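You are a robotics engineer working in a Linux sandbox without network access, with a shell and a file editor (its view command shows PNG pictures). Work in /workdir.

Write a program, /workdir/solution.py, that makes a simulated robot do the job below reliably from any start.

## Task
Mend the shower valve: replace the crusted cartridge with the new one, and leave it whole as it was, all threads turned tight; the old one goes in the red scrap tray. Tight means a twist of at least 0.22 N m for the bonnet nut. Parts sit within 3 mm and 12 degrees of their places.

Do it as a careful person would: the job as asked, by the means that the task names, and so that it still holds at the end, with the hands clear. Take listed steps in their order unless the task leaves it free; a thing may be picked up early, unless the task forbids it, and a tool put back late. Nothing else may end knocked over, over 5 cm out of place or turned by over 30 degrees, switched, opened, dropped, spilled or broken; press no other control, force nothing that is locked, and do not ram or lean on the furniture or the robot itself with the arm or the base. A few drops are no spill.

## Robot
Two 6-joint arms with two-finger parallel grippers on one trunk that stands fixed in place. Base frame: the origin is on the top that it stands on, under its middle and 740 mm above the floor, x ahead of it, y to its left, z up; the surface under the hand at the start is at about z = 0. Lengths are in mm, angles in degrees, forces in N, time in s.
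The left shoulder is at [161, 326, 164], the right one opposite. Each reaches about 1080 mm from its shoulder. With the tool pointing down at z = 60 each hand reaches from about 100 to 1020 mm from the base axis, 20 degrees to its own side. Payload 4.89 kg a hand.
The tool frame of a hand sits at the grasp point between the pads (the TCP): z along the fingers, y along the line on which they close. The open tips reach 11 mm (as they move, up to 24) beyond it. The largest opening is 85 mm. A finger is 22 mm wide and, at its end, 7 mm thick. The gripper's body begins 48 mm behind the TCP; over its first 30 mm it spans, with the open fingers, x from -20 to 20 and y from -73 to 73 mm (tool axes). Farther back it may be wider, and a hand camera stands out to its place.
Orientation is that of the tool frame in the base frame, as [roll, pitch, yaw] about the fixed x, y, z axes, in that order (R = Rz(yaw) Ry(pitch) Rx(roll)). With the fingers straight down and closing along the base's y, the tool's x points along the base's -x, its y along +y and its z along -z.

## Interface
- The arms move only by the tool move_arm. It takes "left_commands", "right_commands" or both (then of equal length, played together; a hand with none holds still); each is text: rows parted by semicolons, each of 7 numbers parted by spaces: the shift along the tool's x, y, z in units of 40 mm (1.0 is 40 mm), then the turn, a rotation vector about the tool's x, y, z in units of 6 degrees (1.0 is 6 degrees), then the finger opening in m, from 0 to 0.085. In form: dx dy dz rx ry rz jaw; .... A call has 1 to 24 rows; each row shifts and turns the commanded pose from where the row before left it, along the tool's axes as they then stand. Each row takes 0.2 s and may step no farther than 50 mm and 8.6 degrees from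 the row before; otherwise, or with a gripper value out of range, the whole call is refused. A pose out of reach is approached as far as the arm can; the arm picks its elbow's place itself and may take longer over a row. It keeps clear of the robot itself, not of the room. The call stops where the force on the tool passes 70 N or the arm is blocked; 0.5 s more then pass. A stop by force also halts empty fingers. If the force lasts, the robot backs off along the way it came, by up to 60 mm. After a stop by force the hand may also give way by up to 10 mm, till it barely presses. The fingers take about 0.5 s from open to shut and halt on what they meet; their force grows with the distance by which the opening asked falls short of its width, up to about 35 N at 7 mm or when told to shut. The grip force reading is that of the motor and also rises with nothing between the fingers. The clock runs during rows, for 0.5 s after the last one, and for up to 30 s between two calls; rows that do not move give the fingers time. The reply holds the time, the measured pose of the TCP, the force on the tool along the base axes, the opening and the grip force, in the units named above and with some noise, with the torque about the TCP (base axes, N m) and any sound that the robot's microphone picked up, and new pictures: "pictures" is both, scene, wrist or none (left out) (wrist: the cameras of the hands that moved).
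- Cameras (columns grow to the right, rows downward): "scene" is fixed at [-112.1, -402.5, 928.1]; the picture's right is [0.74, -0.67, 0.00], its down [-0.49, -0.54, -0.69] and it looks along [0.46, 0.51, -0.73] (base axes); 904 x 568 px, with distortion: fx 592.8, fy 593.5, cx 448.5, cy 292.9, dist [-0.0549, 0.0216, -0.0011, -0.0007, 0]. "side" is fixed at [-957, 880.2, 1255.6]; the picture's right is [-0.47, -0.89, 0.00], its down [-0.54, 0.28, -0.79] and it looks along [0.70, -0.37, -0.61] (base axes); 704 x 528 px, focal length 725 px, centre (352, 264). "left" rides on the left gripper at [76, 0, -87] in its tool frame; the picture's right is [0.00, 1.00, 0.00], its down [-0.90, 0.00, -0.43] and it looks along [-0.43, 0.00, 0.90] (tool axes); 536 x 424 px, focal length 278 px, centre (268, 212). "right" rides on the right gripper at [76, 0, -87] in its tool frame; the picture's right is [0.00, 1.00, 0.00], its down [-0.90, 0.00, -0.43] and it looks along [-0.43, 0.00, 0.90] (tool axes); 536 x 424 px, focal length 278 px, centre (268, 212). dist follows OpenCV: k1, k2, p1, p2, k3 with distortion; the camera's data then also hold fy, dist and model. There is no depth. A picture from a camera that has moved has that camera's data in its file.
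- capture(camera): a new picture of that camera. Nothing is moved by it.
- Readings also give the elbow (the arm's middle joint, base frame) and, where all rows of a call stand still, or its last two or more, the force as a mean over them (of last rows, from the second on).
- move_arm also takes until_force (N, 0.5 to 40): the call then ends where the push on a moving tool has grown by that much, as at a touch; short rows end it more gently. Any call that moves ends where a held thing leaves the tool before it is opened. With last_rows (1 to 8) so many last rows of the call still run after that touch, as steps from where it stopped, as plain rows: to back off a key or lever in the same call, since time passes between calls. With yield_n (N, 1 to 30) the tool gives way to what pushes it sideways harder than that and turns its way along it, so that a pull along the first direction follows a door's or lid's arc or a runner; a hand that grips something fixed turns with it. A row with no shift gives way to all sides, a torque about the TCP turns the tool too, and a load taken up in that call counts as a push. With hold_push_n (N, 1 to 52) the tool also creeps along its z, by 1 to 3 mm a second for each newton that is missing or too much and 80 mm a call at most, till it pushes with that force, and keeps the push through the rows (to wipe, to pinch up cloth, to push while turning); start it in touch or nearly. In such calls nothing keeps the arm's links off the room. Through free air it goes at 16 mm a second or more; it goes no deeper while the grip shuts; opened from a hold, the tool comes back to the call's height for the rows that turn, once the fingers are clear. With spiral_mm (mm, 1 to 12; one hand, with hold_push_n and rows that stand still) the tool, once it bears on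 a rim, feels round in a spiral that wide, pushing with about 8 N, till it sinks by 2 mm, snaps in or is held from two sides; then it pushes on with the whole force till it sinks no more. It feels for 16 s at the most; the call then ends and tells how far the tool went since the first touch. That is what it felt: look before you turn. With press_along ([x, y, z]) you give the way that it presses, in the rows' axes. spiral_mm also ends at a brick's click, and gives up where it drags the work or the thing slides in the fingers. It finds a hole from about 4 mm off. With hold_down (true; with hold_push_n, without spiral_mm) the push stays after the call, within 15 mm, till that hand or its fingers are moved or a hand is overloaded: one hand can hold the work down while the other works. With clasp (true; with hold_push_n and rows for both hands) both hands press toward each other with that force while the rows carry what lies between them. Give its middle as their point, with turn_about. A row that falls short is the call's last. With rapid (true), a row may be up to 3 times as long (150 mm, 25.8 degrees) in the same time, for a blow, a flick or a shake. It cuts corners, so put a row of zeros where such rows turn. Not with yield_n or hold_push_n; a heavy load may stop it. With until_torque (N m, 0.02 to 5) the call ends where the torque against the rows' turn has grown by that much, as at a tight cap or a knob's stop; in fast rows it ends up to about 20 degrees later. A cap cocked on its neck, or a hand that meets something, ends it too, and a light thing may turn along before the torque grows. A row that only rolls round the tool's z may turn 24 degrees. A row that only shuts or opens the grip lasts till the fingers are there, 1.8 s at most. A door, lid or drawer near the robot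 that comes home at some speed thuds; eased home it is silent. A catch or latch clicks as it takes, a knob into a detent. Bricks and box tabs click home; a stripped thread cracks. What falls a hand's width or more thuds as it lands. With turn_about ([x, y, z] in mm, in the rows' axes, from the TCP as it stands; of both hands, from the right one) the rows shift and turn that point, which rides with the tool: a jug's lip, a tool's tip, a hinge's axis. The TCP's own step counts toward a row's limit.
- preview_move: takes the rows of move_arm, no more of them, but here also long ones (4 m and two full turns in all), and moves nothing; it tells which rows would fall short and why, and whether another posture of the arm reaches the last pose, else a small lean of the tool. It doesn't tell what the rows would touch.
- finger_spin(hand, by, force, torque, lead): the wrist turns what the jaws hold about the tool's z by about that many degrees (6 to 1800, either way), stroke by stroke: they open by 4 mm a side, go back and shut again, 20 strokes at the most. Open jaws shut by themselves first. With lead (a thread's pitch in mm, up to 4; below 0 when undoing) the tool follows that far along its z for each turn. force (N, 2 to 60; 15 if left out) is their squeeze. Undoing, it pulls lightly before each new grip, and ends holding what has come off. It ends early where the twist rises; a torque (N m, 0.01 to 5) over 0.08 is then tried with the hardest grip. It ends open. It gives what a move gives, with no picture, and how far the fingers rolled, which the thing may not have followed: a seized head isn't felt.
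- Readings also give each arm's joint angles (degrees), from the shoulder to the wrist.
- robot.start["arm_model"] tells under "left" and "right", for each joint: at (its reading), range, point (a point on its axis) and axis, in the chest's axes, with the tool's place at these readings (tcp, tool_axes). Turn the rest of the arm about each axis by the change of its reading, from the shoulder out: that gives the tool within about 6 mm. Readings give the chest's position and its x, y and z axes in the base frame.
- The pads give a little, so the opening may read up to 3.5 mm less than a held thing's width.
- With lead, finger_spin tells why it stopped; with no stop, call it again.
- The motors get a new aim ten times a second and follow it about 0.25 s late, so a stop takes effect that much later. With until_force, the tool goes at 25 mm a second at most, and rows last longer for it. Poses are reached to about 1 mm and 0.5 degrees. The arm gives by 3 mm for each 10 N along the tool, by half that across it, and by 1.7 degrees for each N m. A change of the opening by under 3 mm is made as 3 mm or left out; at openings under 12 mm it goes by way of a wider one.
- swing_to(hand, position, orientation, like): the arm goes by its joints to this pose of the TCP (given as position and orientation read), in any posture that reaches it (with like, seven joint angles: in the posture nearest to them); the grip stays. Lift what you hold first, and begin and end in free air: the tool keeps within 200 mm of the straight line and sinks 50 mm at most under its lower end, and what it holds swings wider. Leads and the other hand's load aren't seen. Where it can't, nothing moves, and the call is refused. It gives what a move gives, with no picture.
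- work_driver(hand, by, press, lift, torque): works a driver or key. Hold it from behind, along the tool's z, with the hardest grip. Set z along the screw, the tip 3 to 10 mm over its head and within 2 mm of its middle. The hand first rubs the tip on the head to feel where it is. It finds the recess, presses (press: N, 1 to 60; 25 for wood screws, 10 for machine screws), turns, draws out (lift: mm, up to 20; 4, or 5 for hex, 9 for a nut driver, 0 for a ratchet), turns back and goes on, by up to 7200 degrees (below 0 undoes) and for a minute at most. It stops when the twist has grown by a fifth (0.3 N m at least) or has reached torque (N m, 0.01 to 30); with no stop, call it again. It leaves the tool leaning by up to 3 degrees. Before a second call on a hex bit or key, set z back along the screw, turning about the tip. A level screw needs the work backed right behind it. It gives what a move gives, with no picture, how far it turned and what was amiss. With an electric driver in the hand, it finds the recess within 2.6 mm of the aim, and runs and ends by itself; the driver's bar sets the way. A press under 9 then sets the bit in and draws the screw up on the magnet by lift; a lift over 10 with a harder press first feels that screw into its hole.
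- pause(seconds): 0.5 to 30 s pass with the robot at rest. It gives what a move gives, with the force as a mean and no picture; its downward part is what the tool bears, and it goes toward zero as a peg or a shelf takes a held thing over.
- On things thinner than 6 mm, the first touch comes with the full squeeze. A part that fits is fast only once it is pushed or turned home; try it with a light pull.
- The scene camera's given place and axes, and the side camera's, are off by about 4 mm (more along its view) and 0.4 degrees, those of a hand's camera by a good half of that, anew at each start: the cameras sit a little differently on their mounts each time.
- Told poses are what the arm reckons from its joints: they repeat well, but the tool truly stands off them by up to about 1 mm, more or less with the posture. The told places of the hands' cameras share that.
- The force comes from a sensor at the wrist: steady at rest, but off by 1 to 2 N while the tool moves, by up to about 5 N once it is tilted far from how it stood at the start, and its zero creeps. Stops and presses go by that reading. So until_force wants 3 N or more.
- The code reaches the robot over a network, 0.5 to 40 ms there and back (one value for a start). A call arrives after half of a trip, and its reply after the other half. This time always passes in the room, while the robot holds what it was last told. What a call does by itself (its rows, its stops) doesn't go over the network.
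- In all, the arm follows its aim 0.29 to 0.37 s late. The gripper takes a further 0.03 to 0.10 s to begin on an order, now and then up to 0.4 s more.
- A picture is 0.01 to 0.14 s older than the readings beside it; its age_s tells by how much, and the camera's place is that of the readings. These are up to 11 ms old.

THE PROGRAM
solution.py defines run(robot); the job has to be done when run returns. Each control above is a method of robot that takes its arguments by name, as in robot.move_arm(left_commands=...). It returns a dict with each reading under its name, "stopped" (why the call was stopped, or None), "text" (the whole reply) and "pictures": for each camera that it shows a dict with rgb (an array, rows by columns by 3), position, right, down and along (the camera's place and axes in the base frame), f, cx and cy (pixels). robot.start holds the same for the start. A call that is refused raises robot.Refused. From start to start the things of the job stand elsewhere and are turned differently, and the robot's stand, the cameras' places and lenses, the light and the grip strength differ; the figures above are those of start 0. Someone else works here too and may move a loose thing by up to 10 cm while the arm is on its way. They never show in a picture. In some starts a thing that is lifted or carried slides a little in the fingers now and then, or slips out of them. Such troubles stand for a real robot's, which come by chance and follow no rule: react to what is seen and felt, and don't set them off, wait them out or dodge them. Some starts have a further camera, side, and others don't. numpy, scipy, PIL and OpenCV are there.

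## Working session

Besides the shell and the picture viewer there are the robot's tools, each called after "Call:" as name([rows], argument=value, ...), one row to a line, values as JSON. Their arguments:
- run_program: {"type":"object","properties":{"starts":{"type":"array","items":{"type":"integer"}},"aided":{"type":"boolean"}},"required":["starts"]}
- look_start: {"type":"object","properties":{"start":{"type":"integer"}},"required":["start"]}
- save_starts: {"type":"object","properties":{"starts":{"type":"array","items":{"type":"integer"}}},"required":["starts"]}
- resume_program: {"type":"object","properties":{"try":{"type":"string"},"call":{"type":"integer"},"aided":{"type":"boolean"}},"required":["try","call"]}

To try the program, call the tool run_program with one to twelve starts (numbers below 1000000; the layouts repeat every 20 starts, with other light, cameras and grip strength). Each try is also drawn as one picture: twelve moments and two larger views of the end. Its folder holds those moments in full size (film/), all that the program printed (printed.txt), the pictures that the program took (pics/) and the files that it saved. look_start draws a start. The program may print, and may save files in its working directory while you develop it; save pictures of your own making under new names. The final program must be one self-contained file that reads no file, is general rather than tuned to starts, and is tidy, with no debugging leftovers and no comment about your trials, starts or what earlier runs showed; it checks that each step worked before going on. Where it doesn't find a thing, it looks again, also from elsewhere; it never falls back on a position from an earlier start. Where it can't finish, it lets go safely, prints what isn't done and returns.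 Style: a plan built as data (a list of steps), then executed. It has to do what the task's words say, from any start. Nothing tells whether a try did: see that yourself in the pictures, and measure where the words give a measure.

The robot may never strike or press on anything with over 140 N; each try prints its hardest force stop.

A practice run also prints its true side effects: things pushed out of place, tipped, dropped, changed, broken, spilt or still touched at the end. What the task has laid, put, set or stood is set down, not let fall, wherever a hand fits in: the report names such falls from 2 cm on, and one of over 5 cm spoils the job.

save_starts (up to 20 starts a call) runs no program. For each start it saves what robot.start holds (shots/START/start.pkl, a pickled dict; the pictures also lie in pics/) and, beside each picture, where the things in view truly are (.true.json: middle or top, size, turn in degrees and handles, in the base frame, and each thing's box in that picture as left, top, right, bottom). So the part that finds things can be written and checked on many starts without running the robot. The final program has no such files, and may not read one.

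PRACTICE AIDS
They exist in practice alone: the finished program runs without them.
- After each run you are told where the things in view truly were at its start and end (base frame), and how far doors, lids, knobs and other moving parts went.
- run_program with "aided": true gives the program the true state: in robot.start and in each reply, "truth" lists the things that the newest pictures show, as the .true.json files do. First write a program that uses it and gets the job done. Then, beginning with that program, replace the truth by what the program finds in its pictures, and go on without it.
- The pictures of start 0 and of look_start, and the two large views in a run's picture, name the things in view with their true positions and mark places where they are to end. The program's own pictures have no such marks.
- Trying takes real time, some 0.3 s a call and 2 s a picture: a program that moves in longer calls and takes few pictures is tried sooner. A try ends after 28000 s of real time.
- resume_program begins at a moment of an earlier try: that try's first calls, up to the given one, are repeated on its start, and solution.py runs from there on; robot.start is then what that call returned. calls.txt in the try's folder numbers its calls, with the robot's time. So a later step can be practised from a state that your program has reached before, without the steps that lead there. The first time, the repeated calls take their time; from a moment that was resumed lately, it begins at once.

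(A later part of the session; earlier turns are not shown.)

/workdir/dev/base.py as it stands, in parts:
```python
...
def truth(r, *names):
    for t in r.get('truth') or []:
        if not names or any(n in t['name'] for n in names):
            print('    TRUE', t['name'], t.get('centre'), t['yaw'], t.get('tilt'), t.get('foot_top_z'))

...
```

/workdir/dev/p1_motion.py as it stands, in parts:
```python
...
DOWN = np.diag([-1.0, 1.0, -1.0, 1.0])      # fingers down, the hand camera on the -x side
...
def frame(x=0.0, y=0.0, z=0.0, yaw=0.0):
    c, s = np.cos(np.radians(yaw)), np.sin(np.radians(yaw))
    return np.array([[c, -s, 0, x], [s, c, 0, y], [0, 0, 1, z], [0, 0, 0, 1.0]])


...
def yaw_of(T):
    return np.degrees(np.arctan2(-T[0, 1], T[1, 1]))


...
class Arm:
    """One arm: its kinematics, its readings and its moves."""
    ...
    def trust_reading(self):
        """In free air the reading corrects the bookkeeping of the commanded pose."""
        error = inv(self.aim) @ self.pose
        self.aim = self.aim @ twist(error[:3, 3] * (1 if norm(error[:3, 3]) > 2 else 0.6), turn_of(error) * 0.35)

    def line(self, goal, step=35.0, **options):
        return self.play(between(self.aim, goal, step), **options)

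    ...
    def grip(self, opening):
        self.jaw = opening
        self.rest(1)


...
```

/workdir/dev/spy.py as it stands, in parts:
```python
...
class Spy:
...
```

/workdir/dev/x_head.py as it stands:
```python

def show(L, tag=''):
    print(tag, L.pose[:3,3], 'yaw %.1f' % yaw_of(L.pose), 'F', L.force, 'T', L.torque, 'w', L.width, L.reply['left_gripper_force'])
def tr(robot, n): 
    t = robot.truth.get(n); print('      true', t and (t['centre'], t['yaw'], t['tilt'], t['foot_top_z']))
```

View /workdir/dev/a.png

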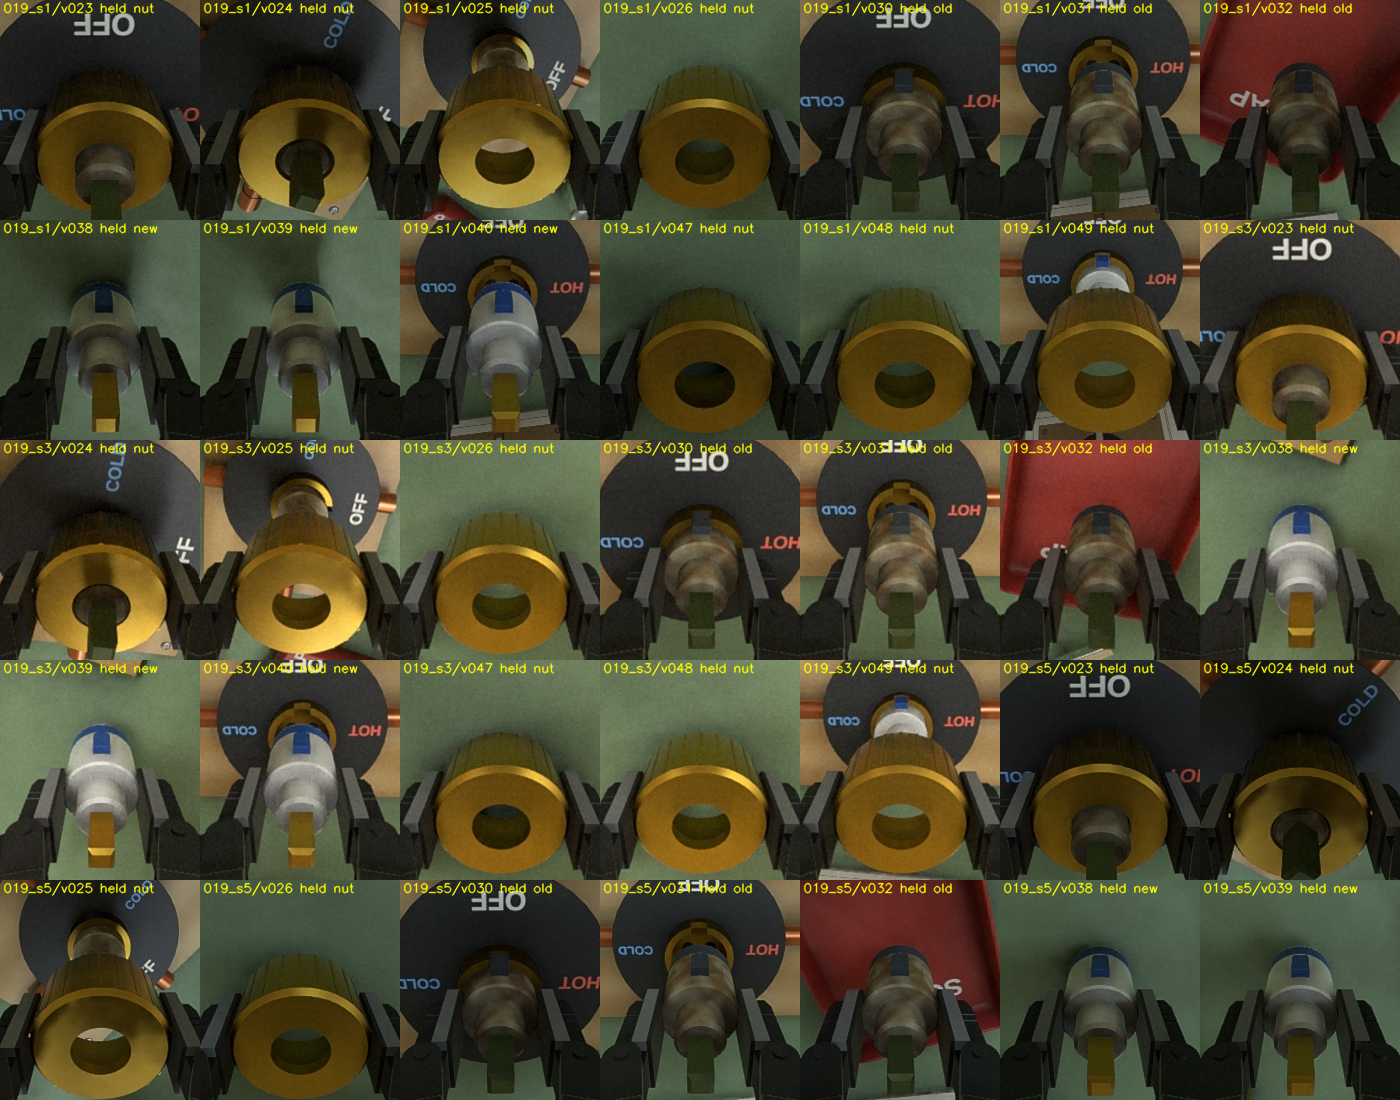

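Call:
run_program(starts=[13,14,15,16,17,18,19,24], aided=true)

```text
start 13: the program ran to its end; ended at 627 s after 205 calls; force stops 0; side effects: none; picture: runs/020_start13/film.png
truly, at the start (base frame, mm): new cartridge middle [123.0, 131.0, 41.0], turned 43.0 degrees; lever handle middle [281.0, 190.0, 113.0], turned -90.0 degrees; trim sleeve middle [310.0, 190.0, 72.0], turned -90.0 degrees; red scrap tray top [430.0, 485.0, 4.0], turned -78.0 degrees; leaflet middle [580.0, 142.0, 133.0], turned -70.0 degrees; scrap tray middle [430.0, 485.0, 15.0], turned -78.0 degrees; green coil middle [510.0, 731.0, 14.0], turned -173.0 degrees
truly, at the end (base frame, mm): new cartridge middle [308.0, 190.0, 77.0], turned -89.0 degrees; lever handle middle [154.0, 77.0, 16.0], turned -148.0 degrees; trim sleeve middle [310.0, 190.0, 72.0], turned -90.0 degrees; crusted cartridge middle [428.0, 485.0, 45.0], turned -84.0 degrees; red scrap tray top [430.0, 485.0, 4.0], turned -78.0 degrees; leaflet middle [580.0, 142.0, 133.0], turned -70.0 degrees
pick handle [310. 190.  97.] turn 0 clear 8 call 35
put handle [225. -20.   0.] err -1.1 [ 0.  -0.3  0.6]
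   now [212.0, 5.0, 16.0] -150.0 0 [0.0, 32.0]
pick sleeve [310. 190.  50.] turn 0 clear 69 call 52
   [60 81s move_arm] heard: pop
put sleeve [350. -20.   0.] err -0.3 [ 0.7 -0.4  0.8]
   now [350.0, -20.0, 22.0] -150.0 0 [0.0, 44.0]
pick nut [310. 190.  55.] turn 0 clear 69 call 69
   [77 166s finger_spin] fingers rolled: -850.0 | strokes: 6
   [78 238s finger_spin] fingers rolled: -721.0 | strokes: 7
   [79 306s finger_spin] fingers rolled: -437.0 | strokes: 7
   [80 374s finger_spin] fingers rolled: -486.0 | strokes: 8 | stopped: it has come off its thread and is still held
put nut [450. -70.   0.] err -0.2 [-0.2  0.3  0.9]
   now [451.0, -70.0, 16.0] 98.0 0 [0.0, 32.0]
pick old [310. 190.  36.] turn 0 clear 72 call 91
tray clear 63.0
  SLIDE old held old call 102 t 403.3 dt 6.0 [429.7 485.3 106.5] [  1.73  -0.36  15.6    0.   -89.9   34.8 ] -> [  1.73  -0.36  15.5    0.   -83.9   34.8 ] [428.0, 485.0, 91.0]
put old [430. 485.   4.] err 0.4 [0.4 0.1 1.1]
   now [428.0, 485.0, 45.0] -84.0 0 [4.0, 86.0]
pick new [121.64 132.46   0.  ] turn 15 clear 31 call 114
put new [310. 190.  36.] err -0.1 [0.2 0.1 1.1]
   now [308.0, 190.0, 77.0] -89.0 0 [36.0, 118.0]
  press new -0.4000000000000057 [0.4 0.1 2.7]
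   now [308.0, 190.0, 77.0] -89.0 0 [36.0, 118.0]
pick nut [451. -70.   0.] turn 0 clear 7 call 144
put nut [310. 190.  60.] err 0.5 [ 0.9 -0.6 -0.2]
   [159 547s finger_spin] fingers rolled: 1070.0 | strokes: 7
   [160 568s finger_spin] fingers rolled: 28.0 | strokes: 2 | stopped: the twist at the wrist rose to the torque asked for
   now [310.0, 190.0, 71.0] 80.0 0 [55.0, 87.0]
pick sleeve [350. -20.   0.] turn 0 clear 1 call 169
put sleeve [310. 190.  50.] err 1.4 [ 0.5 -0.6  1.4]
   now [310.0, 191.0, 73.0] -90.0 0 [51.0, 95.0]
   [189 607s move_arm] heard: snap
  press sleeve 1.7424913494809715 [-0.3 -1.4  3.8]
   now [310.0, 190.0, 72.0] -90.0 0 [50.0, 94.0]
pick handle [226.   -19.25   0.  ] turn 0 clear 6 call 197
TROUBLE missed handle[168.84  53.25   0.  ] call 204

start 14: the program ran to its end; ended at 469 s after 215 calls; force stops 0; side effects: none; picture: runs/020_start14/film.png
truly, at the start (base frame, mm): new cartridge middle [242.0, -241.0, 41.0], turned -26.0 degrees; lever handle middle [232.0, -60.0, 113.0], turned -90.0 degrees; trim sleeve middle [260.0, -60.0, 72.0], turned -90.0 degrees; red scrap tray top [218.0, 235.0, 4.0], turned -118.0 degrees; leaflet middle [541.0, -41.0, 133.0], turned -86.0 degrees
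truly, at the end (base frame, mm): new cartridge middle [258.0, -60.0, 77.0], turned -90.0 degrees; lever handle middle [231.0, -60.0, 114.0], turned -91.0 degrees; trim sleeve middle [260.0, -60.0, 72.0], turned -90.0 degrees; crusted cartridge middle [217.0, 235.0, 45.0], turned -90.0 degrees; red scrap tray top [218.0, 235.0, 4.0], turned -118.0 degrees; leaflet middle [541.0, -41.0, 133.0], turned -86.0 degrees; scrap tray middle [218.0, 235.0, 15.0], turned -118.0 degrees
pick handle [260. -60.  97.] turn 0 clear 8 call 35
put handle [425. 280.   0.] err -1.0 [ 0.  -0.3  1. ]
   now [397.0, 279.0, 16.0] -90.0 0 [0.0, 32.0]
pick sleeve [260. -60.  50.] turn 0 clear 71 call 52
   [60 78s move_arm] heard: pop
put sleeve [325. 380.   0.] err -0.2 [0.1 0.2 1.1]
   now [325.0, 380.0, 22.0] -150.0 0 [0.0, 44.0]
pick nut [260. -60.  55.] turn 0 clear 71 call 69
   [77 173s finger_spin] fingers rolled: -1000.0 | strokes: 7
   [78 227s finger_spin] fingers rolled: -541.0 | strokes: 6 | stopped: it has come off its thread and is still held
put nut [475. 380.   0.] err -0.1 [ 0.2 -0.5  0.1]
   now [475.0, 379.0, 16.0] 169.0 0 [0.0, 32.0]
pick old [260. -60.  36.] turn 0 clear 77 call 90
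tray clear 23.918137330076576
put old [218. 235.   4.] err -0.2 [ 0.6 -0.3  0.8]
   now [217.0, 235.0, 45.0] -90.0 0 [4.0, 86.0]
pick new [ 242.88 -239.2     0.  ] turn 0 clear 26 call 113
put new [260. -60.  36.] err 0.1 [0.3 0.1 0.5]
   now [258.0, -60.0, 77.0] -90.0 0 [36.0, 118.0]
  press new -0.19999999999998863 [ 0.5 -0.5  1.7]
   now [258.0, -60.0, 77.0] -90.0 0 [36.0, 118.0]
pick nut [475. 379.   0.] turn 0 clear 7 call 141
put nut [260. -60.  60.] err 0.7 [-0.3  0.7  0.8]
   [156 396s finger_spin] fingers rolled: 1048.0 | strokes: 8 | stopped: the twist at the wrist rose to the torque asked for
   now [260.0, -60.0, 71.0] 144.0 0 [55.0, 87.0]
pick sleeve [325. 380.   0.] turn 0 clear 1 call 165
put sleeve [260. -60.  50.] err 1.3 [-0.2  0.6  0.5]
   now [260.0, -60.0, 73.0] -90.0 0 [51.0, 95.0]
   [185 434s move_arm] heard: snap
  press sleeve 2.0424913494809687 [ 0.9 -1.5  4.2]
   now [260.0, -60.0, 72.0] -90.0 0 [50.0, 94.0]
pick handle [425. 279.   0.] turn 0 clear 6 call 193
put handle [260. -60.  97.] err 1.1 [-0.3  0.1  0.3]
   now [231.0, -60.0, 114.0] -91.0 0 [98.0, 130.0]
  press handle 0.5999999999999943 [ 0.  -0.7  2. ]
   now [231.0, -60.0, 114.0] -91.0 0 [98.0, 130.0]

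start 15: the program ran to its end; ended at 328 s after 129 calls; force stops 0; side effects: none; picture: runs/020_start15/film.png
truly, at the start (base frame, mm): new cartridge middle [331.0, -184.0, 41.0], turned 99.0 degrees; lever handle middle [282.0, -10.0, 113.0], turned -90.0 degrees; trim sleeve middle [310.0, -10.0, 72.0], turned -90.0 degrees; red scrap tray top [254.0, 232.0, 4.0], turned -64.0 degrees; leaflet middle [593.0, -112.0, 133.0], turned -80.0 degrees
truly, at the end (base frame, mm): new cartridge middle [331.0, -183.0, 41.0], turned 98.0 degrees; lever handle middle [188.0, -197.0, 16.0], turned -149.0 degrees; bonnet nut middle [424.0, -220.0, 16.0], turned -9.0 degrees; trim sleeve middle [450.0, 205.0, 22.0], turned -90.0 degrees; crusted cartridge middle [253.0, 233.0, 45.0], turned -90.0 degrees; red scrap tray top [254.0, 232.0, 4.0], turned -64.0 degrees; leaflet middle [593.0, -112.0, 133.0], turned -80.0 degrees; scrap tray middle [254.0, 232.0, 15.0], turned -64.0 degrees
pick handle [310. -10.  97.] turn 0 clear 8 call 35
  SLIDE handle held handle call 43 t 59.3 dt 1.7 [309.6 -10.1 159.8] [ 27.82   0.23   9.75   1.   -89.9   35.7 ] -> [ 29.66   0.05  34.75  12.   -89.9   36.  ] [280.0, -10.0, 125.0]
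put handle [ 200. -220.    0.] err -3.1 [0.6 0.2 1.1]
   now [188.0, -197.0, 16.0] -149.0 0 [0.0, 32.0]
pick sleeve [310. -10.  50.] turn 0 clear 73 call 54
   [62 84s move_arm] heard: pop
put sleeve [450. 205.   0.] err -0.2 [ 1.3 -0.4  1. ]
   now [450.0, 205.0, 22.0] -90.0 0 [0.0, 44.0]
pick nut [310. -10.  55.] turn 0 clear 72 call 71
   [79 170s finger_spin] fingers rolled: -830.0 | strokes: 6
   [80 245s finger_spin] fingers rolled: -721.0 | strokes: 7
   [81 262s finger_spin] fingers rolled: -170.0 | strokes: 2 | stopped: it has come off its thread and is still held
  SLIDE nut held nut call 86 t 272.4 dt 9.1 [ 424.7 -220.3  102.6] [-1.1   0.22 11.    0.   51.9  53.1 ] -> [ 0.57 -0.35 11.61  0.   51.   53.1 ] [424.0, -220.0, 91.0]
put nut [ 425. -220.    0.] err 0.3 [ 1.1 -1.3  1.2]
   now [424.0, -220.0, 16.0] -9.0 0 [0.0, 32.0]
pick old [310. -10.  36.] turn 0 clear 80 call 93
tray clear 54.73755351642998
put old [254. 232.   4.] err -0.5 [ 0.9 -1.5  1.1]
   now [253.0, 233.0, 45.0] -90.0 0 [4.0, 86.0]
pick new [ 329.02 -184.31    0.  ] turn 45 clear 21 call 116
  SLIDE new held new call 124 t 322.6 dt 1.3 [ 329.2 -184.    75.2] [   2.03    0.75   15.5     0.   -135.     34.8 ] -> [   1.87    0.93   34.2     0.   -136.     20.9 ] [331.0, -183.0, 41.0]
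  SLIDE new held new call 127 t 326.5 dt 5.2 [ 329.2 -184.1   75.1] [   1.87    0.93   34.2     0.   -136.     20.9 ] -> [   1.95    0.81   34.1     0.   -136.     85.3 ] [331.0, -183.0, 41.0]
TROUBLE LOST new{'name': 'new cartridge', 'centre': [331.0, -183.0, 41.0], 'size': [35.0, 39.0, 82.0], 'yaw': 98.0, 'tilt': 0, 'foot_top_z': [0.0, 82.0]} call 128

start 16: the program ran to its end; ended at 509 s after 218 calls; force stops 0; side effects: none; picture: runs/020_start16/film.png
truly, at the start (base frame, mm): new cartridge middle [86.0, 145.0, 41.0], turned -129.0 degrees; lever handle middle [182.0, 140.0, 113.0], turned -90.0 degrees; trim sleeve middle [210.0, 140.0, 72.0], turned -90.0 degrees; red scrap tray top [286.0, 374.0, 4.0], turned -103.0 degrees; leaflet middle [527.0, 120.0, 133.0], turned -83.0 degrees; green coil middle [410.0, 680.0, 14.0], turned -173.0 degrees; scrap tray middle [286.0, 374.0, 15.0], turned -103.0 degrees
truly, at the end (base frame, mm): new cartridge middle [208.0, 140.0, 77.0], turned -89.0 degrees; lever handle middle [182.0, 140.0, 114.0], turned -90.0 degrees; trim sleeve middle [210.0, 140.0, 72.0], turned -90.0 degrees; crusted cartridge middle [286.0, 373.0, 45.0], turned -30.0 degrees; red scrap tray top [286.0, 374.0, 4.0], turned -103.0 degrees; scrap tray middle [286.0, 374.0, 15.0], turned -103.0 degrees; leaflet middle [527.0, 120.0, 133.0], turned -83.0 degrees
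pick handle [210. 140.  97.] turn 0 clear 8 call 35
put handle [200. -95.   0.] err -0.9 [ 0.5 -0.4  0.7]
   now [172.0, -95.0, 16.0] -90.0 0 [0.0, 32.0]
pick sleeve [210. 140.  50.] turn 0 clear 59 call 52
   [58 79s move_arm] heard: pop
put sleeve [325. -70.   0.] err -0.3 [ 0.4 -1.   1.8]
   now [325.0, -69.0, 22.0] -150.0 0 [0.0, 44.0]
pick nut [210. 140.  55.] turn 0 clear 60 call 69
   [77 168s finger_spin] fingers rolled: -830.0 | strokes: 6
   [78 240s finger_spin] fingers rolled: -721.0 | strokes: 7 | stopped: it has come off its thread and is still held
put nut [ 200. -195.    0.] err -0.0 [ 0.6 -0.2  0.4]
   now [200.0, -196.0, 16.0] 176.0 0 [0.0, 32.0]
pick old [210. 140.  36.] turn 0 clear 63 call 90
tray clear 23.67317846601435
put old [286. 374.   4.] err 0.1 [0.5 0.  2. ]
   now [286.0, 373.0, 45.0] -30.0 0 [4.0, 86.0]
pick new [ 87.55 143.74   0.  ] turn 45 clear 19 call 113
put new [210. 140.  36.] err 0.2 [ 0.8 -0.4  1.2]
   now [208.0, 140.0, 77.0] -89.0 0 [36.0, 118.0]
  press new -0.19999999999998863 [-0.4 -0.2  2. ]
   now [208.0, 140.0, 77.0] -89.0 0 [36.0, 118.0]
pick nut [ 200. -196.    0.] turn 0 clear 7 call 141
put nut [210. 140.  60.] err 0.2 [0.  0.3 1. ]
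   [156 410s finger_spin] fingers rolled: 1090.0 | strokes: 7
   [157 431s finger_spin] fingers rolled: 0.0 | strokes: 2 | stopped: the twist at the wrist rose to the torque asked for
   now [210.0, 140.0, 71.0] 155.0 0 [55.0, 87.0]
pick sleeve [325. -69.   0.] turn 0 clear 1 call 166
put sleeve [210. 140.  50.] err 1.3 [0.5 0.6 2.2]
   now [210.0, 140.0, 73.0] -90.0 0 [51.0, 95.0]
   [186 471s move_arm] heard: snap
  press sleeve 1.3424913494809658 [ 0.2 -0.5  2.4]
   now [210.0, 140.0, 72.0] -90.0 0 [50.0, 94.0]
pick handle [200. -95.   0.] turn 0 clear 6 call 194
  stuck handle 19.098637110211854 [-0.5  0.5 -1.2]
put handle [210. 140.  97.] err 0.8 [0.2 0.5 1.4]
   now [182.0, 140.0, 113.0] -90.0 3 [95.0, 131.0]
  press handle 0.5999999999999943 [-0.8  1.3  2.6]
   now [182.0, 140.0, 114.0] -90.0 0 [98.0, 130.0]

start 17: the program ran to its end; ended at 63 s after 47 calls; force stops 0; side effects: shower handle is still touched; picture: runs/020_start17/film.png
truly, at the start (base frame, mm): new cartridge middle [370.0, -222.0, 41.0], turned 111.0 degrees; lever handle middle [282.0, -10.0, 113.0], turned -90.0 degrees; trim sleeve middle [310.0, -10.0, 72.0], turned -90.0 degrees; red scrap tray top [259.0, 274.0, 4.0], turned -88.0 degrees; leaflet middle [592.0, -124.0, 133.0], turned -110.0 degrees; green coil middle [510.0, 530.0, 14.0], turned -173.0 degrees
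truly, at the end (base frame, mm): new cartridge middle [370.0, -222.0, 41.0], turned 111.0 degrees; lever handle middle [231.0, -228.0, 19.0], turned -150.0 degrees; trim sleeve middle [310.0, -10.0, 72.0], turned -90.0 degrees; crusted cartridge middle [308.0, -10.0, 77.0], turned -90.0 degrees; red scrap tray top [259.0, 274.0, 4.0], turned -88.0 degrees; leaflet middle [592.0, -124.0, 133.0], turned -110.0 degrees
pick handle [310. -10.  97.] turn 0 clear 8 call 35
  SLIDE handle held handle call 46 t 62.1 dt 5.8 [ 226.1 -221.3   45.6] [ 28.58   0.35  10.35   1.   -89.9   35.5 ] -> [ -8.35   0.83  26.57   4.   -90.1   14.7 ] [231.0, -228.0, 19.0]
TROUBLE stopped in row 14 (left hand): the held thing left the tool; the commanded pose is now the measured one call 46

start 18: the program ran to its end; ended at 517 s after 223 calls; force stops 0; side effects: none; picture: runs/020_start18/film.png
truly, at the start (base frame, mm): new cartridge middle [119.0, -220.0, 41.0], turned 118.0 degrees; lever handle middle [282.0, -110.0, 113.0], turned -90.0 degrees; trim sleeve middle [310.0, -110.0, 72.0], turned -90.0 degrees; red scrap tray top [196.0, 156.0, 4.0], turned -120.0 degrees; leaflet middle [536.0, -183.0, 133.0], turned -109.0 degrees; green coil middle [510.0, 431.0, 14.0], turned -173.0 degrees
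truly, at the end (base frame, mm): new cartridge middle [309.0, -110.0, 77.0], turned -88.0 degrees; lever handle middle [282.0, -110.0, 114.0], turned -89.0 degrees; trim sleeve middle [310.0, -110.0, 72.0], turned -90.0 degrees; crusted cartridge middle [194.0, 156.0, 45.0], turned -90.0 degrees; red scrap tray top [196.0, 156.0, 4.0], turned -120.0 degrees; leaflet middle [536.0, -183.0, 133.0], turned -109.0 degrees; scrap tray middle [196.0, 156.0, 15.0], turned -120.0 degrees
 0.  0.8]
   now [362.0, 130.0, 16.0] -150.0 0 [0.0, 32.0]
pick sleeve [ 310. -110.   50.] turn 0 clear 73 call 52
   [60 78s move_arm] heard: pop
put sleeve [475. 155.   0.] err -0.8 [ 0.  -0.1  1. ]
   now [475.0, 155.0, 22.0] -90.0 0 [0.0, 44.0]
pick nut [ 310. -110.   55.] turn 0 clear 72 call 69
   [77 172s finger_spin] fingers rolled: -1000.0 | strokes: 7
   [78 240s finger_spin] fingers rolled: -721.0 | strokes: 7 | stopped: it has come off its thread and is still held
put nut [400. 255.   0.] err -0.9 [0.5 0.5 0.7]
   now [400.0, 255.0, 16.0] 60.0 0 [0.0, 32.0]
pick old [ 310. -110.   36.] turn 0 clear 80 call 89
tray clear 71.95069536224133
put old [196. 156.   4.] err -0.2 [0.3 0.  0.9]
   now [194.0, 156.0, 45.0] -90.0 0 [4.0, 86.0]
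pick new [ 117.23 -220.94    0.  ] turn 0 clear 39 call 112
put new [ 310. -110.   36.] err 0.2 [-0.8  0.7  1.3]
   now [309.0, -110.0, 77.0] -90.0 0 [36.0, 118.0]
  press new 0.30000000000001137 [0.  0.2 2.3]
   now [309.0, -110.0, 77.0] -90.0 0 [36.0, 118.0]
pick nut [400. 255.   0.] turn 0 clear 7 call 141
put nut [ 310. -110.   60.] err 1.2 [-3.  -0.4 -1.2]
   [156 406s finger_spin] fingers rolled: 1100.0 | strokes: 7
   [157 438s finger_spin] fingers rolled: 187.0 | strokes: 4 | stopped: the twist at the wrist rose to the torque asked for
   now [310.0, -110.0, 71.0] -155.0 0 [55.0, 87.0]
pick sleeve [475. 155.   0.] turn 0 clear 1 call 166
  SLIDE sleeve held sleeve call 180 t 467.2 dt 10.4 [ 311.3 -110.2  113.8] [  0.41  -0.11   7.2    0.   -90.3   59.6 ] -> [ -1.69   0.18   6.8    9.   -90.3   59.6 ] [313.0, -110.0, 107.0]
  stuck sleeve 34.599999999999994 [-0.1  0.4 -0.1]
  stuck sleeve 21.498995172374876 [-0.1 -0.4 -4.4]
  stuck sleeve 21.098822796806473 [-1.4  1.  -1.7]
  SLIDE sleeve held sleeve call 186 t 473.4 dt 16.6 [ 310.4 -110.1   99.5] [ -1.69   0.18   6.8    9.   -90.3   59.6 ] -> [ -1.57   0.09   7.51   7.   -90.2   59.6 ] [312.0, -110.0, 92.0]
  stuck sleeve 20.2995607852491 [-1.3  0.9 -0.4]
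put sleeve [ 310. -110.   50.] err 20.3 [-0.3  0.7 -0.6]
   now [310.0, -110.0, 73.0] -90.0 0 [51.0, 95.0]
   [193 481s move_arm] heard: snap
  press sleeve 2.0424913494809687 [-0.4  0.6  3. ]
   now [310.0, -110.0, 72.0] -90.0 0 [50.0, 94.0]
pick handle [376.   105.75   0.  ] turn 0 clear 6 call 201
put handle [ 310. -110.   97.] err 1.0 [-0.6  1.4  1.3]
   now [282.0, -110.0, 114.0] -90.0 1 [97.0, 130.0]
  press handle 1.1999999999999886 [-0.1  0.3  3.2]
   now [282.0, -110.0, 114.0] -89.0 0 [98.0, 130.0]

start 19: the program ran to its end; ended at 482 s after 216 calls; force stops 0; side effects: none; picture: runs/020_start19/film.png
truly, at the start (base frame, mm): new cartridge middle [306.0, -225.0, 41.0], turned 116.0 degrees; lever handle middle [232.0, -60.0, 113.0], turned -90.0 degrees; trim sleeve middle [260.0, -60.0, 72.0], turned -90.0 degrees; red scrap tray top [194.0, 177.0, 4.0], turned -75.0 degrees; leaflet middle [504.0, -161.0, 133.0], turned -93.0 degrees
truly, at the end (base frame, mm): new cartridge middle [258.0, -60.0, 77.0], turned -90.0 degrees; lever handle middle [231.0, -60.0, 114.0], turned -90.0 degrees; trim sleeve middle [260.0, -60.0, 72.0], turned -95.0 degrees; crusted cartridge middle [193.0, 177.0, 45.0], turned -85.0 degrees; red scrap tray top [194.0, 177.0, 4.0], turned -75.0 degrees; leaflet middle [504.0, -161.0, 133.0], turned -93.0 degrees; scrap tray middle [194.0, 177.0, 15.0], turned -75.0 degrees
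pick handle [260. -60.  97.] turn 0 clear 8 call 35
put handle [400. 155.   0.] err -0.9 [ 0.6 -0.3  1. ]
   now [372.0, 155.0, 16.0] -90.0 0 [0.0, 32.0]
pick sleeve [260. -60.  50.] turn 0 clear 71 call 52
   [60 80s move_arm] heard: pop
put sleeve [375. 255.   0.] err -0.4 [ 0.4 -0.6  1.4]
   now [375.0, 254.0, 22.0] -150.0 0 [0.0, 44.0]
pick nut [260. -60.  55.] turn 0 clear 71 call 69
   [77 162s finger_spin] fingers rolled: -820.0 | strokes: 6
   [78 232s finger_spin] fingers rolled: -721.0 | strokes: 7 | stopped: it has come off its thread and is still held
put nut [500. 180.   0.] err -0.2 [ 0.5 -0.3  1.1]
   now [500.0, 179.0, 16.0] -126.0 0 [0.0, 32.0]
pick old [260. -60.  36.] turn 0 clear 77 call 89
tray clear 54.03423417973289
  SLIDE old held old call 103 t 266.2 dt 10.2 [195.2 176.8  60.3] [  2.08   0.36  15.2    0.   -89.7   34.7 ] -> [  2.17   0.16  15.3    0.   -84.7   34.7 ] [193.0, 177.0, 45.0]
put old [194. 177.   4.] err 0.1 [ 0.  -0.9  1.3]
   now [193.0, 177.0, 45.0] -85.0 0 [4.0, 86.0]
pick new [ 304.2  -225.88    0.  ] turn 45 clear 21 call 112
put new [260. -60.  36.] err -0.2 [-0.8 -0.5  1.4]
   now [258.0, -60.0, 77.0] -90.0 0 [36.0, 118.0]
  press new -0.09999999999999432 [-0.4 -0.5  2.2]
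   now [258.0, -60.0, 77.0] -90.0 0 [36.0, 118.0]
pick nut [500. 179.   0.] turn 0 clear 7 call 140
put nut [260. -60.  60.] err 0.3 [ 0.2 -1.2  0.6]
   [155 407s finger_spin] fingers rolled: 1044.0 | strokes: 8 | stopped: the twist at the wrist rose to the torque asked for
   now [260.0, -60.0, 71.0] -144.0 0 [55.0, 87.0]
pick sleeve [375. 254.   0.] turn 0 clear 1 call 164
  SLIDE sleeve held sleeve call 173 t 429.1 dt 2.1 [374.9 254.2  46.7] [ -0.42  -0.04   6.9    0.   -90.2   59.7 ] -> [  0.32  -0.9   10.7    1.   -90.2   59.7 ] [374.0, 254.0, 36.0]
  SLIDE sleeve held sleeve call 177 t 434.7 dt 7.7 [258.5 -59.7 165.2] [  0.32  -0.9   10.7    1.   -90.2   59.7 ] -> [  0.52  -0.3   12.2    0.   -95.    59.3 ] [258.0, -60.0, 153.0]
put sleeve [260. -60.  50.] err 1.0 [-0.9 -1.   1.3]
   now [260.0, -60.0, 73.0] -95.0 0 [51.0, 95.0]
   [186 447s move_arm] heard: snap
  press sleeve 1.0424913494809687 [-0.9 -0.5  2.8]
   now [260.0, -60.0, 72.0] -95.0 0 [50.0, 94.0]
pick handle [400. 155.   0.] turn 0 clear 6 call 194
put handle [260. -60.  97.] err 0.9 [-0.2 -0.7  1.5]
   now [231.0, -60.0, 114.0] -90.0 1 [97.0, 130.0]
  press handle 1.0 [ 0.2 -1.7  2.3]
   now [231.0, -60.0, 114.0] -90.0 1 [97.0, 130.0]

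start 24: the program ran to its end; ended at 414 s after 84 calls; force stops 1, the hardest at 70 N; side effects: shower nut is still touched; picture: runs/020_start24/film.png
truly, at the start (base frame, mm): new cartridge middle [324.0, -23.0, 41.0], turned 62.0 degrees; lever handle middle [282.0, 190.0, 113.0], turned -90.0 degrees; trim sleeve middle [310.0, 190.0, 72.0], turned -90.0 degrees; red scrap tray top [329.0, 474.0, 4.0], turned -103.0 degrees; leaflet middle [525.0, 131.0, 133.0], turned -101.0 degrees; scrap tray middle [329.0, 474.0, 15.0], turned -103.0 degrees; green coil middle [510.0, 730.0, 14.0], turned -173.0 degrees
truly, at the end (base frame, mm): new cartridge middle [324.0, -23.0, 41.0], turned 62.0 degrees; lever handle middle [186.0, 4.0, 16.0], turned -150.0 degrees; bonnet nut middle [310.0, 190.0, 76.0], turned 118.0 degrees; trim sleeve middle [250.0, -120.0, 22.0], turned -150.0 degrees; crusted cartridge middle [308.0, 190.0, 77.0], turned -90.0 degrees; red scrap tray top [329.0, 474.0, 4.0], turned -103.0 degrees; leaflet middle [525.0, 131.0, 133.0], turned -101.0 degrees; scrap tray middle [329.0, 474.0, 15.0], turned -103.0 degrees
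pick handle [310. 190.  97.] turn 0 clear 8 call 35
put handle [200. -20.   0.] err -0.6 [ 0.2 -0.3  0.7]
   now [186.0, 4.0, 16.0] -150.0 0 [0.0, 32.0]
pick sleeve [310. 190.  50.] turn 0 clear 73 call 52
   [60 85s move_arm] heard: pop
put sleeve [ 250. -120.    0.] err -0.3 [-0.1  0.   0.5]
   now [250.0, -120.0, 22.0] -150.0 0 [0.0, 44.0]
pick nut [310. 190.  55.] turn 0 clear 72 call 69
   [77 173s finger_spin] fingers rolled: -850.0 | strokes: 6
   [78 255s finger_spin] fingers rolled: -615.0 | strokes: 8
   [79 326s finger_spin] fingers rolled: -535.0 | strokes: 8
   [80 397s finger_spin] fingers rolled: -535.0 | strokes: 8
   [81 410s finger_spin] fingers rolled: -17.0 | strokes: 2 | stopped: it turns too hard, or the strokes slip, at about 1.01 N m
  SLIDE nut held nut call 83 t 413.1 dt 1.2 [310.  190.1  98.6] [ 0.24 -0.26 18.1   0.   67.41 53.6 ] -> [-0.23 -0.3  21.6   0.   73.41 52.5 ] [310.0, 190.0, 77.0]
TROUBLE stopped in row 4 (left hand): the force on the tool passed its limit at 70 N (the readings are from after the stop); the commanded pose is now the measured one call 83
```

```bash
cd /workdir && cat > dev/x1.py <<'EOF'
def run(robot):
    robot = Spy(robot); L = Arm(robot, 'left'); L.jaw = 0
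    def sh(tag=''):
        t = robot.truth.get('bonnet nut'); print(tag, L.pose[:3,3], '%.0f' % yaw_of(L.pose), 'F', L.force, 'T', L.torque, L.width, t and (t['yaw'], t['foot_top_z'][0]))
    sh()
    P0 = frame(310, 190, 80, 0) @ DOWN
    L.line(P0); L.trust_reading()
    z = 80
    for k in range(3):
        L.line(frame(310, 190, 80, 0.7 * (k + 1)) @ DOWN); sh('break')
    yaw = 2.1
    for stroke in range(11):
        for k in range(4):
            yaw += 30; z += 1.5 * 30 / 360
            L.line(frame(310, 190, z + (2 if stroke > 6 else 0), yaw) @ DOWN, pictures='wrist' if k == 3 or stroke > 7 else 'none')
            if k == 3 or stroke > 7: sh('s%d' % stroke)
        if stroke == 10: break
        L.line(frame(310, 190, z, yaw) @ DOWN); L.grip(66); yaw = 0; L.line(frame(310, 190, z, yaw) @ DOWN); L.grip(0); L.trust_reading()
EOF
cat dev/p1_motion.py dev/spy.py dev/x_head.py dev/x1.py > solution.py
```

```text
(no output)
```

Call:
resume_program(try="020_start24", call=76, aided=true)

```text
start 24: the program ran to its end; ended at 254 s after 88 calls; force stops 0; side effects: shower nut is still touched; picture: runs/021_start24/film.png
truly, at the start (base frame, mm): new cartridge middle [324.0, -23.0, 41.0], turned 62.0 degrees; lever handle middle [282.0, 190.0, 113.0], turned -90.0 degrees; trim sleeve middle [310.0, 190.0, 72.0], turned -90.0 degrees; red scrap tray top [329.0, 474.0, 4.0], turned -103.0 degrees; leaflet middle [525.0, 131.0, 133.0], turned -101.0 degrees; scrap tray middle [329.0, 474.0, 15.0], turned -103.0 degrees; green coil middle [510.0, 730.0, 14.0], turned -173.0 degrees
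truly, at the end (base frame, mm): new cartridge middle [324.0, -23.0, 41.0], turned 62.0 degrees; lever handle middle [186.0, 4.0, 16.0], turned -150.0 degrees; bonnet nut middle [310.0, 191.0, 79.0], turned 153.0 degrees; trim sleeve middle [250.0, -120.0, 22.0], turned -150.0 degrees; crusted cartridge middle [308.0, 190.0, 77.0], turned -90.0 degrees; red scrap tray top [329.0, 474.0, 4.0], turned -103.0 degrees; leaflet middle [525.0, 131.0, 133.0], turned -101.0 degrees; scrap tray middle [329.0, 474.0, 15.0], turned -103.0 degrees
 [310.  189.7  80.4] -0 F [-0.8  1.5  1.7] T [-0.25  0.01  0.13] 54.1 (-90.0, 55.0)
break [310.  189.7  80.2] 1 F [-0.6 -0.5  2.1] T [-0.09  0.05 -0.12] 54.1 (-89.0, 55.0)
break [310.  189.8  80.1] 1 F [-1.4  1.5  5.9] T [-0.31  0.09  0.02] 54.1 (-89.0, 55.0)
break [310.  189.8  80. ] 2 F [ 1.4 -0.4  0.2] T [-0.22  0.08 -0.1 ] 54.1 (-88.0, 55.0)
s0 [309.9 189.8  80.2] 122 F [-0.9  1.1  5. ] T [-0.27  0.43 -0.01] 54.1 (32.0, 56.0)
s1 [309.8 190.3  80.4] 120 F [-0.6  1.2  2.3] T [-0.41  0.54 -0.04] 54.1 (152.0, 56.0)
s2 [309.9 190.   80.5] 120 F [-1.1 -1.8  0. ] T [ 0.41 -0.64 -0.05] 54.1 (-87.0, 57.0)
s3 [309.7 190.1  81. ] 120 F [ 1.3 -0.6 -0.3] T [ 0.05  0.18 -0.06] 54.1 (33.0, 57.0)
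s4 [310.  189.9  81.6] 120 F [-0.2 -0.5 -0.2] T [ 0.03 -0.01 -0.05] 54.1 (153.0, 58.0)
s5 [309.6 190.2  83. ] 120 F [-1.2  0.2  3.3] T [ 0.05  0.02 -0.05] 54.1 (-87.0, 59.0)
s6 [310.  189.9  82.4] 120 F [-1.8 -2.3  1. ] T [-0.21  0.16 -0.04] 54.1 (33.0, 59.0)
s7 [309.7 190.2  83.5] 120 F [-0.2 -0.5 -6.6] T [ 0.01 -0.05 -0.04] 54.1 (152.0, 60.0)
s8 [309.9 189.9  83.6] 30 F [-0.6 -4.  -5.2] T [-0.09 -0.2  -0.05] 54.1 (-178.0, 60.0)
s8 [309.9 189.8  83.8] 60 F [-1.  -3.2 -4.9] T [-0.16 -0.28 -0.05] 54.1 (-148.0, 60.0)
s8 [309.9 189.8  84. ] 90 F [-0.7 -3.8 -4.2] T [ 0.04 -0.06 -0.05] 54.1 (-118.0, 60.0)
s8 [309.8 189.7  84.2] 120 F [-1.3 -3.9 -1.9] T [ 0.09 -0.04 -0.05] 54.1 (-88.0, 60.0)
s9 [309.8 190.2  85.5] 30 F [ 0.4  0.1 -0.5] T [-0.04 -0.01  0.  ] 54.1 (-58.0, 62.0)
s9 [309.8 190.2  86.1] 60 F [ 0.   0.  -1.3] T [ 0.01 -0.01 -0.01] 54.1 (-28.0, 62.0)
s9 [309.7 190.2  85.9] 90 F [ 0.4 -0.3 -0.5] T [ 0.05  0.05 -0.01] 54.1 (2.0, 62.0)
s9 [309.7 190.3  86.2] 120 F [ 0.3 -0.1 -0.6] T [0.02 0.04 0.  ] 54.1 (33.0, 62.0)
s10 [309.8 190.5  86.6] 30 F [ 0.2 -0.3 -1.4] T [ 0.02  0.03 -0.02] 54.1 (63.0, 63.0)
s10 [309.7 190.5  86.4] 60 F [ 0.  -0.8 -1.1] T [ 0.07  0.01 -0.02] 54.1 (93.0, 63.0)
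s10 [309.7 190.6  86.2] 90 F [ 0.1 -0.5 -0.7] T [ 0.03  0.01 -0.01] 54.1 (123.0, 63.0)
s10 [309.6 190.6  86.4] 120 F [ 0.2 -0.3 -0.9] T [-0.01  0.03  0.  ] 54.1 (153.0, 63.0)
```

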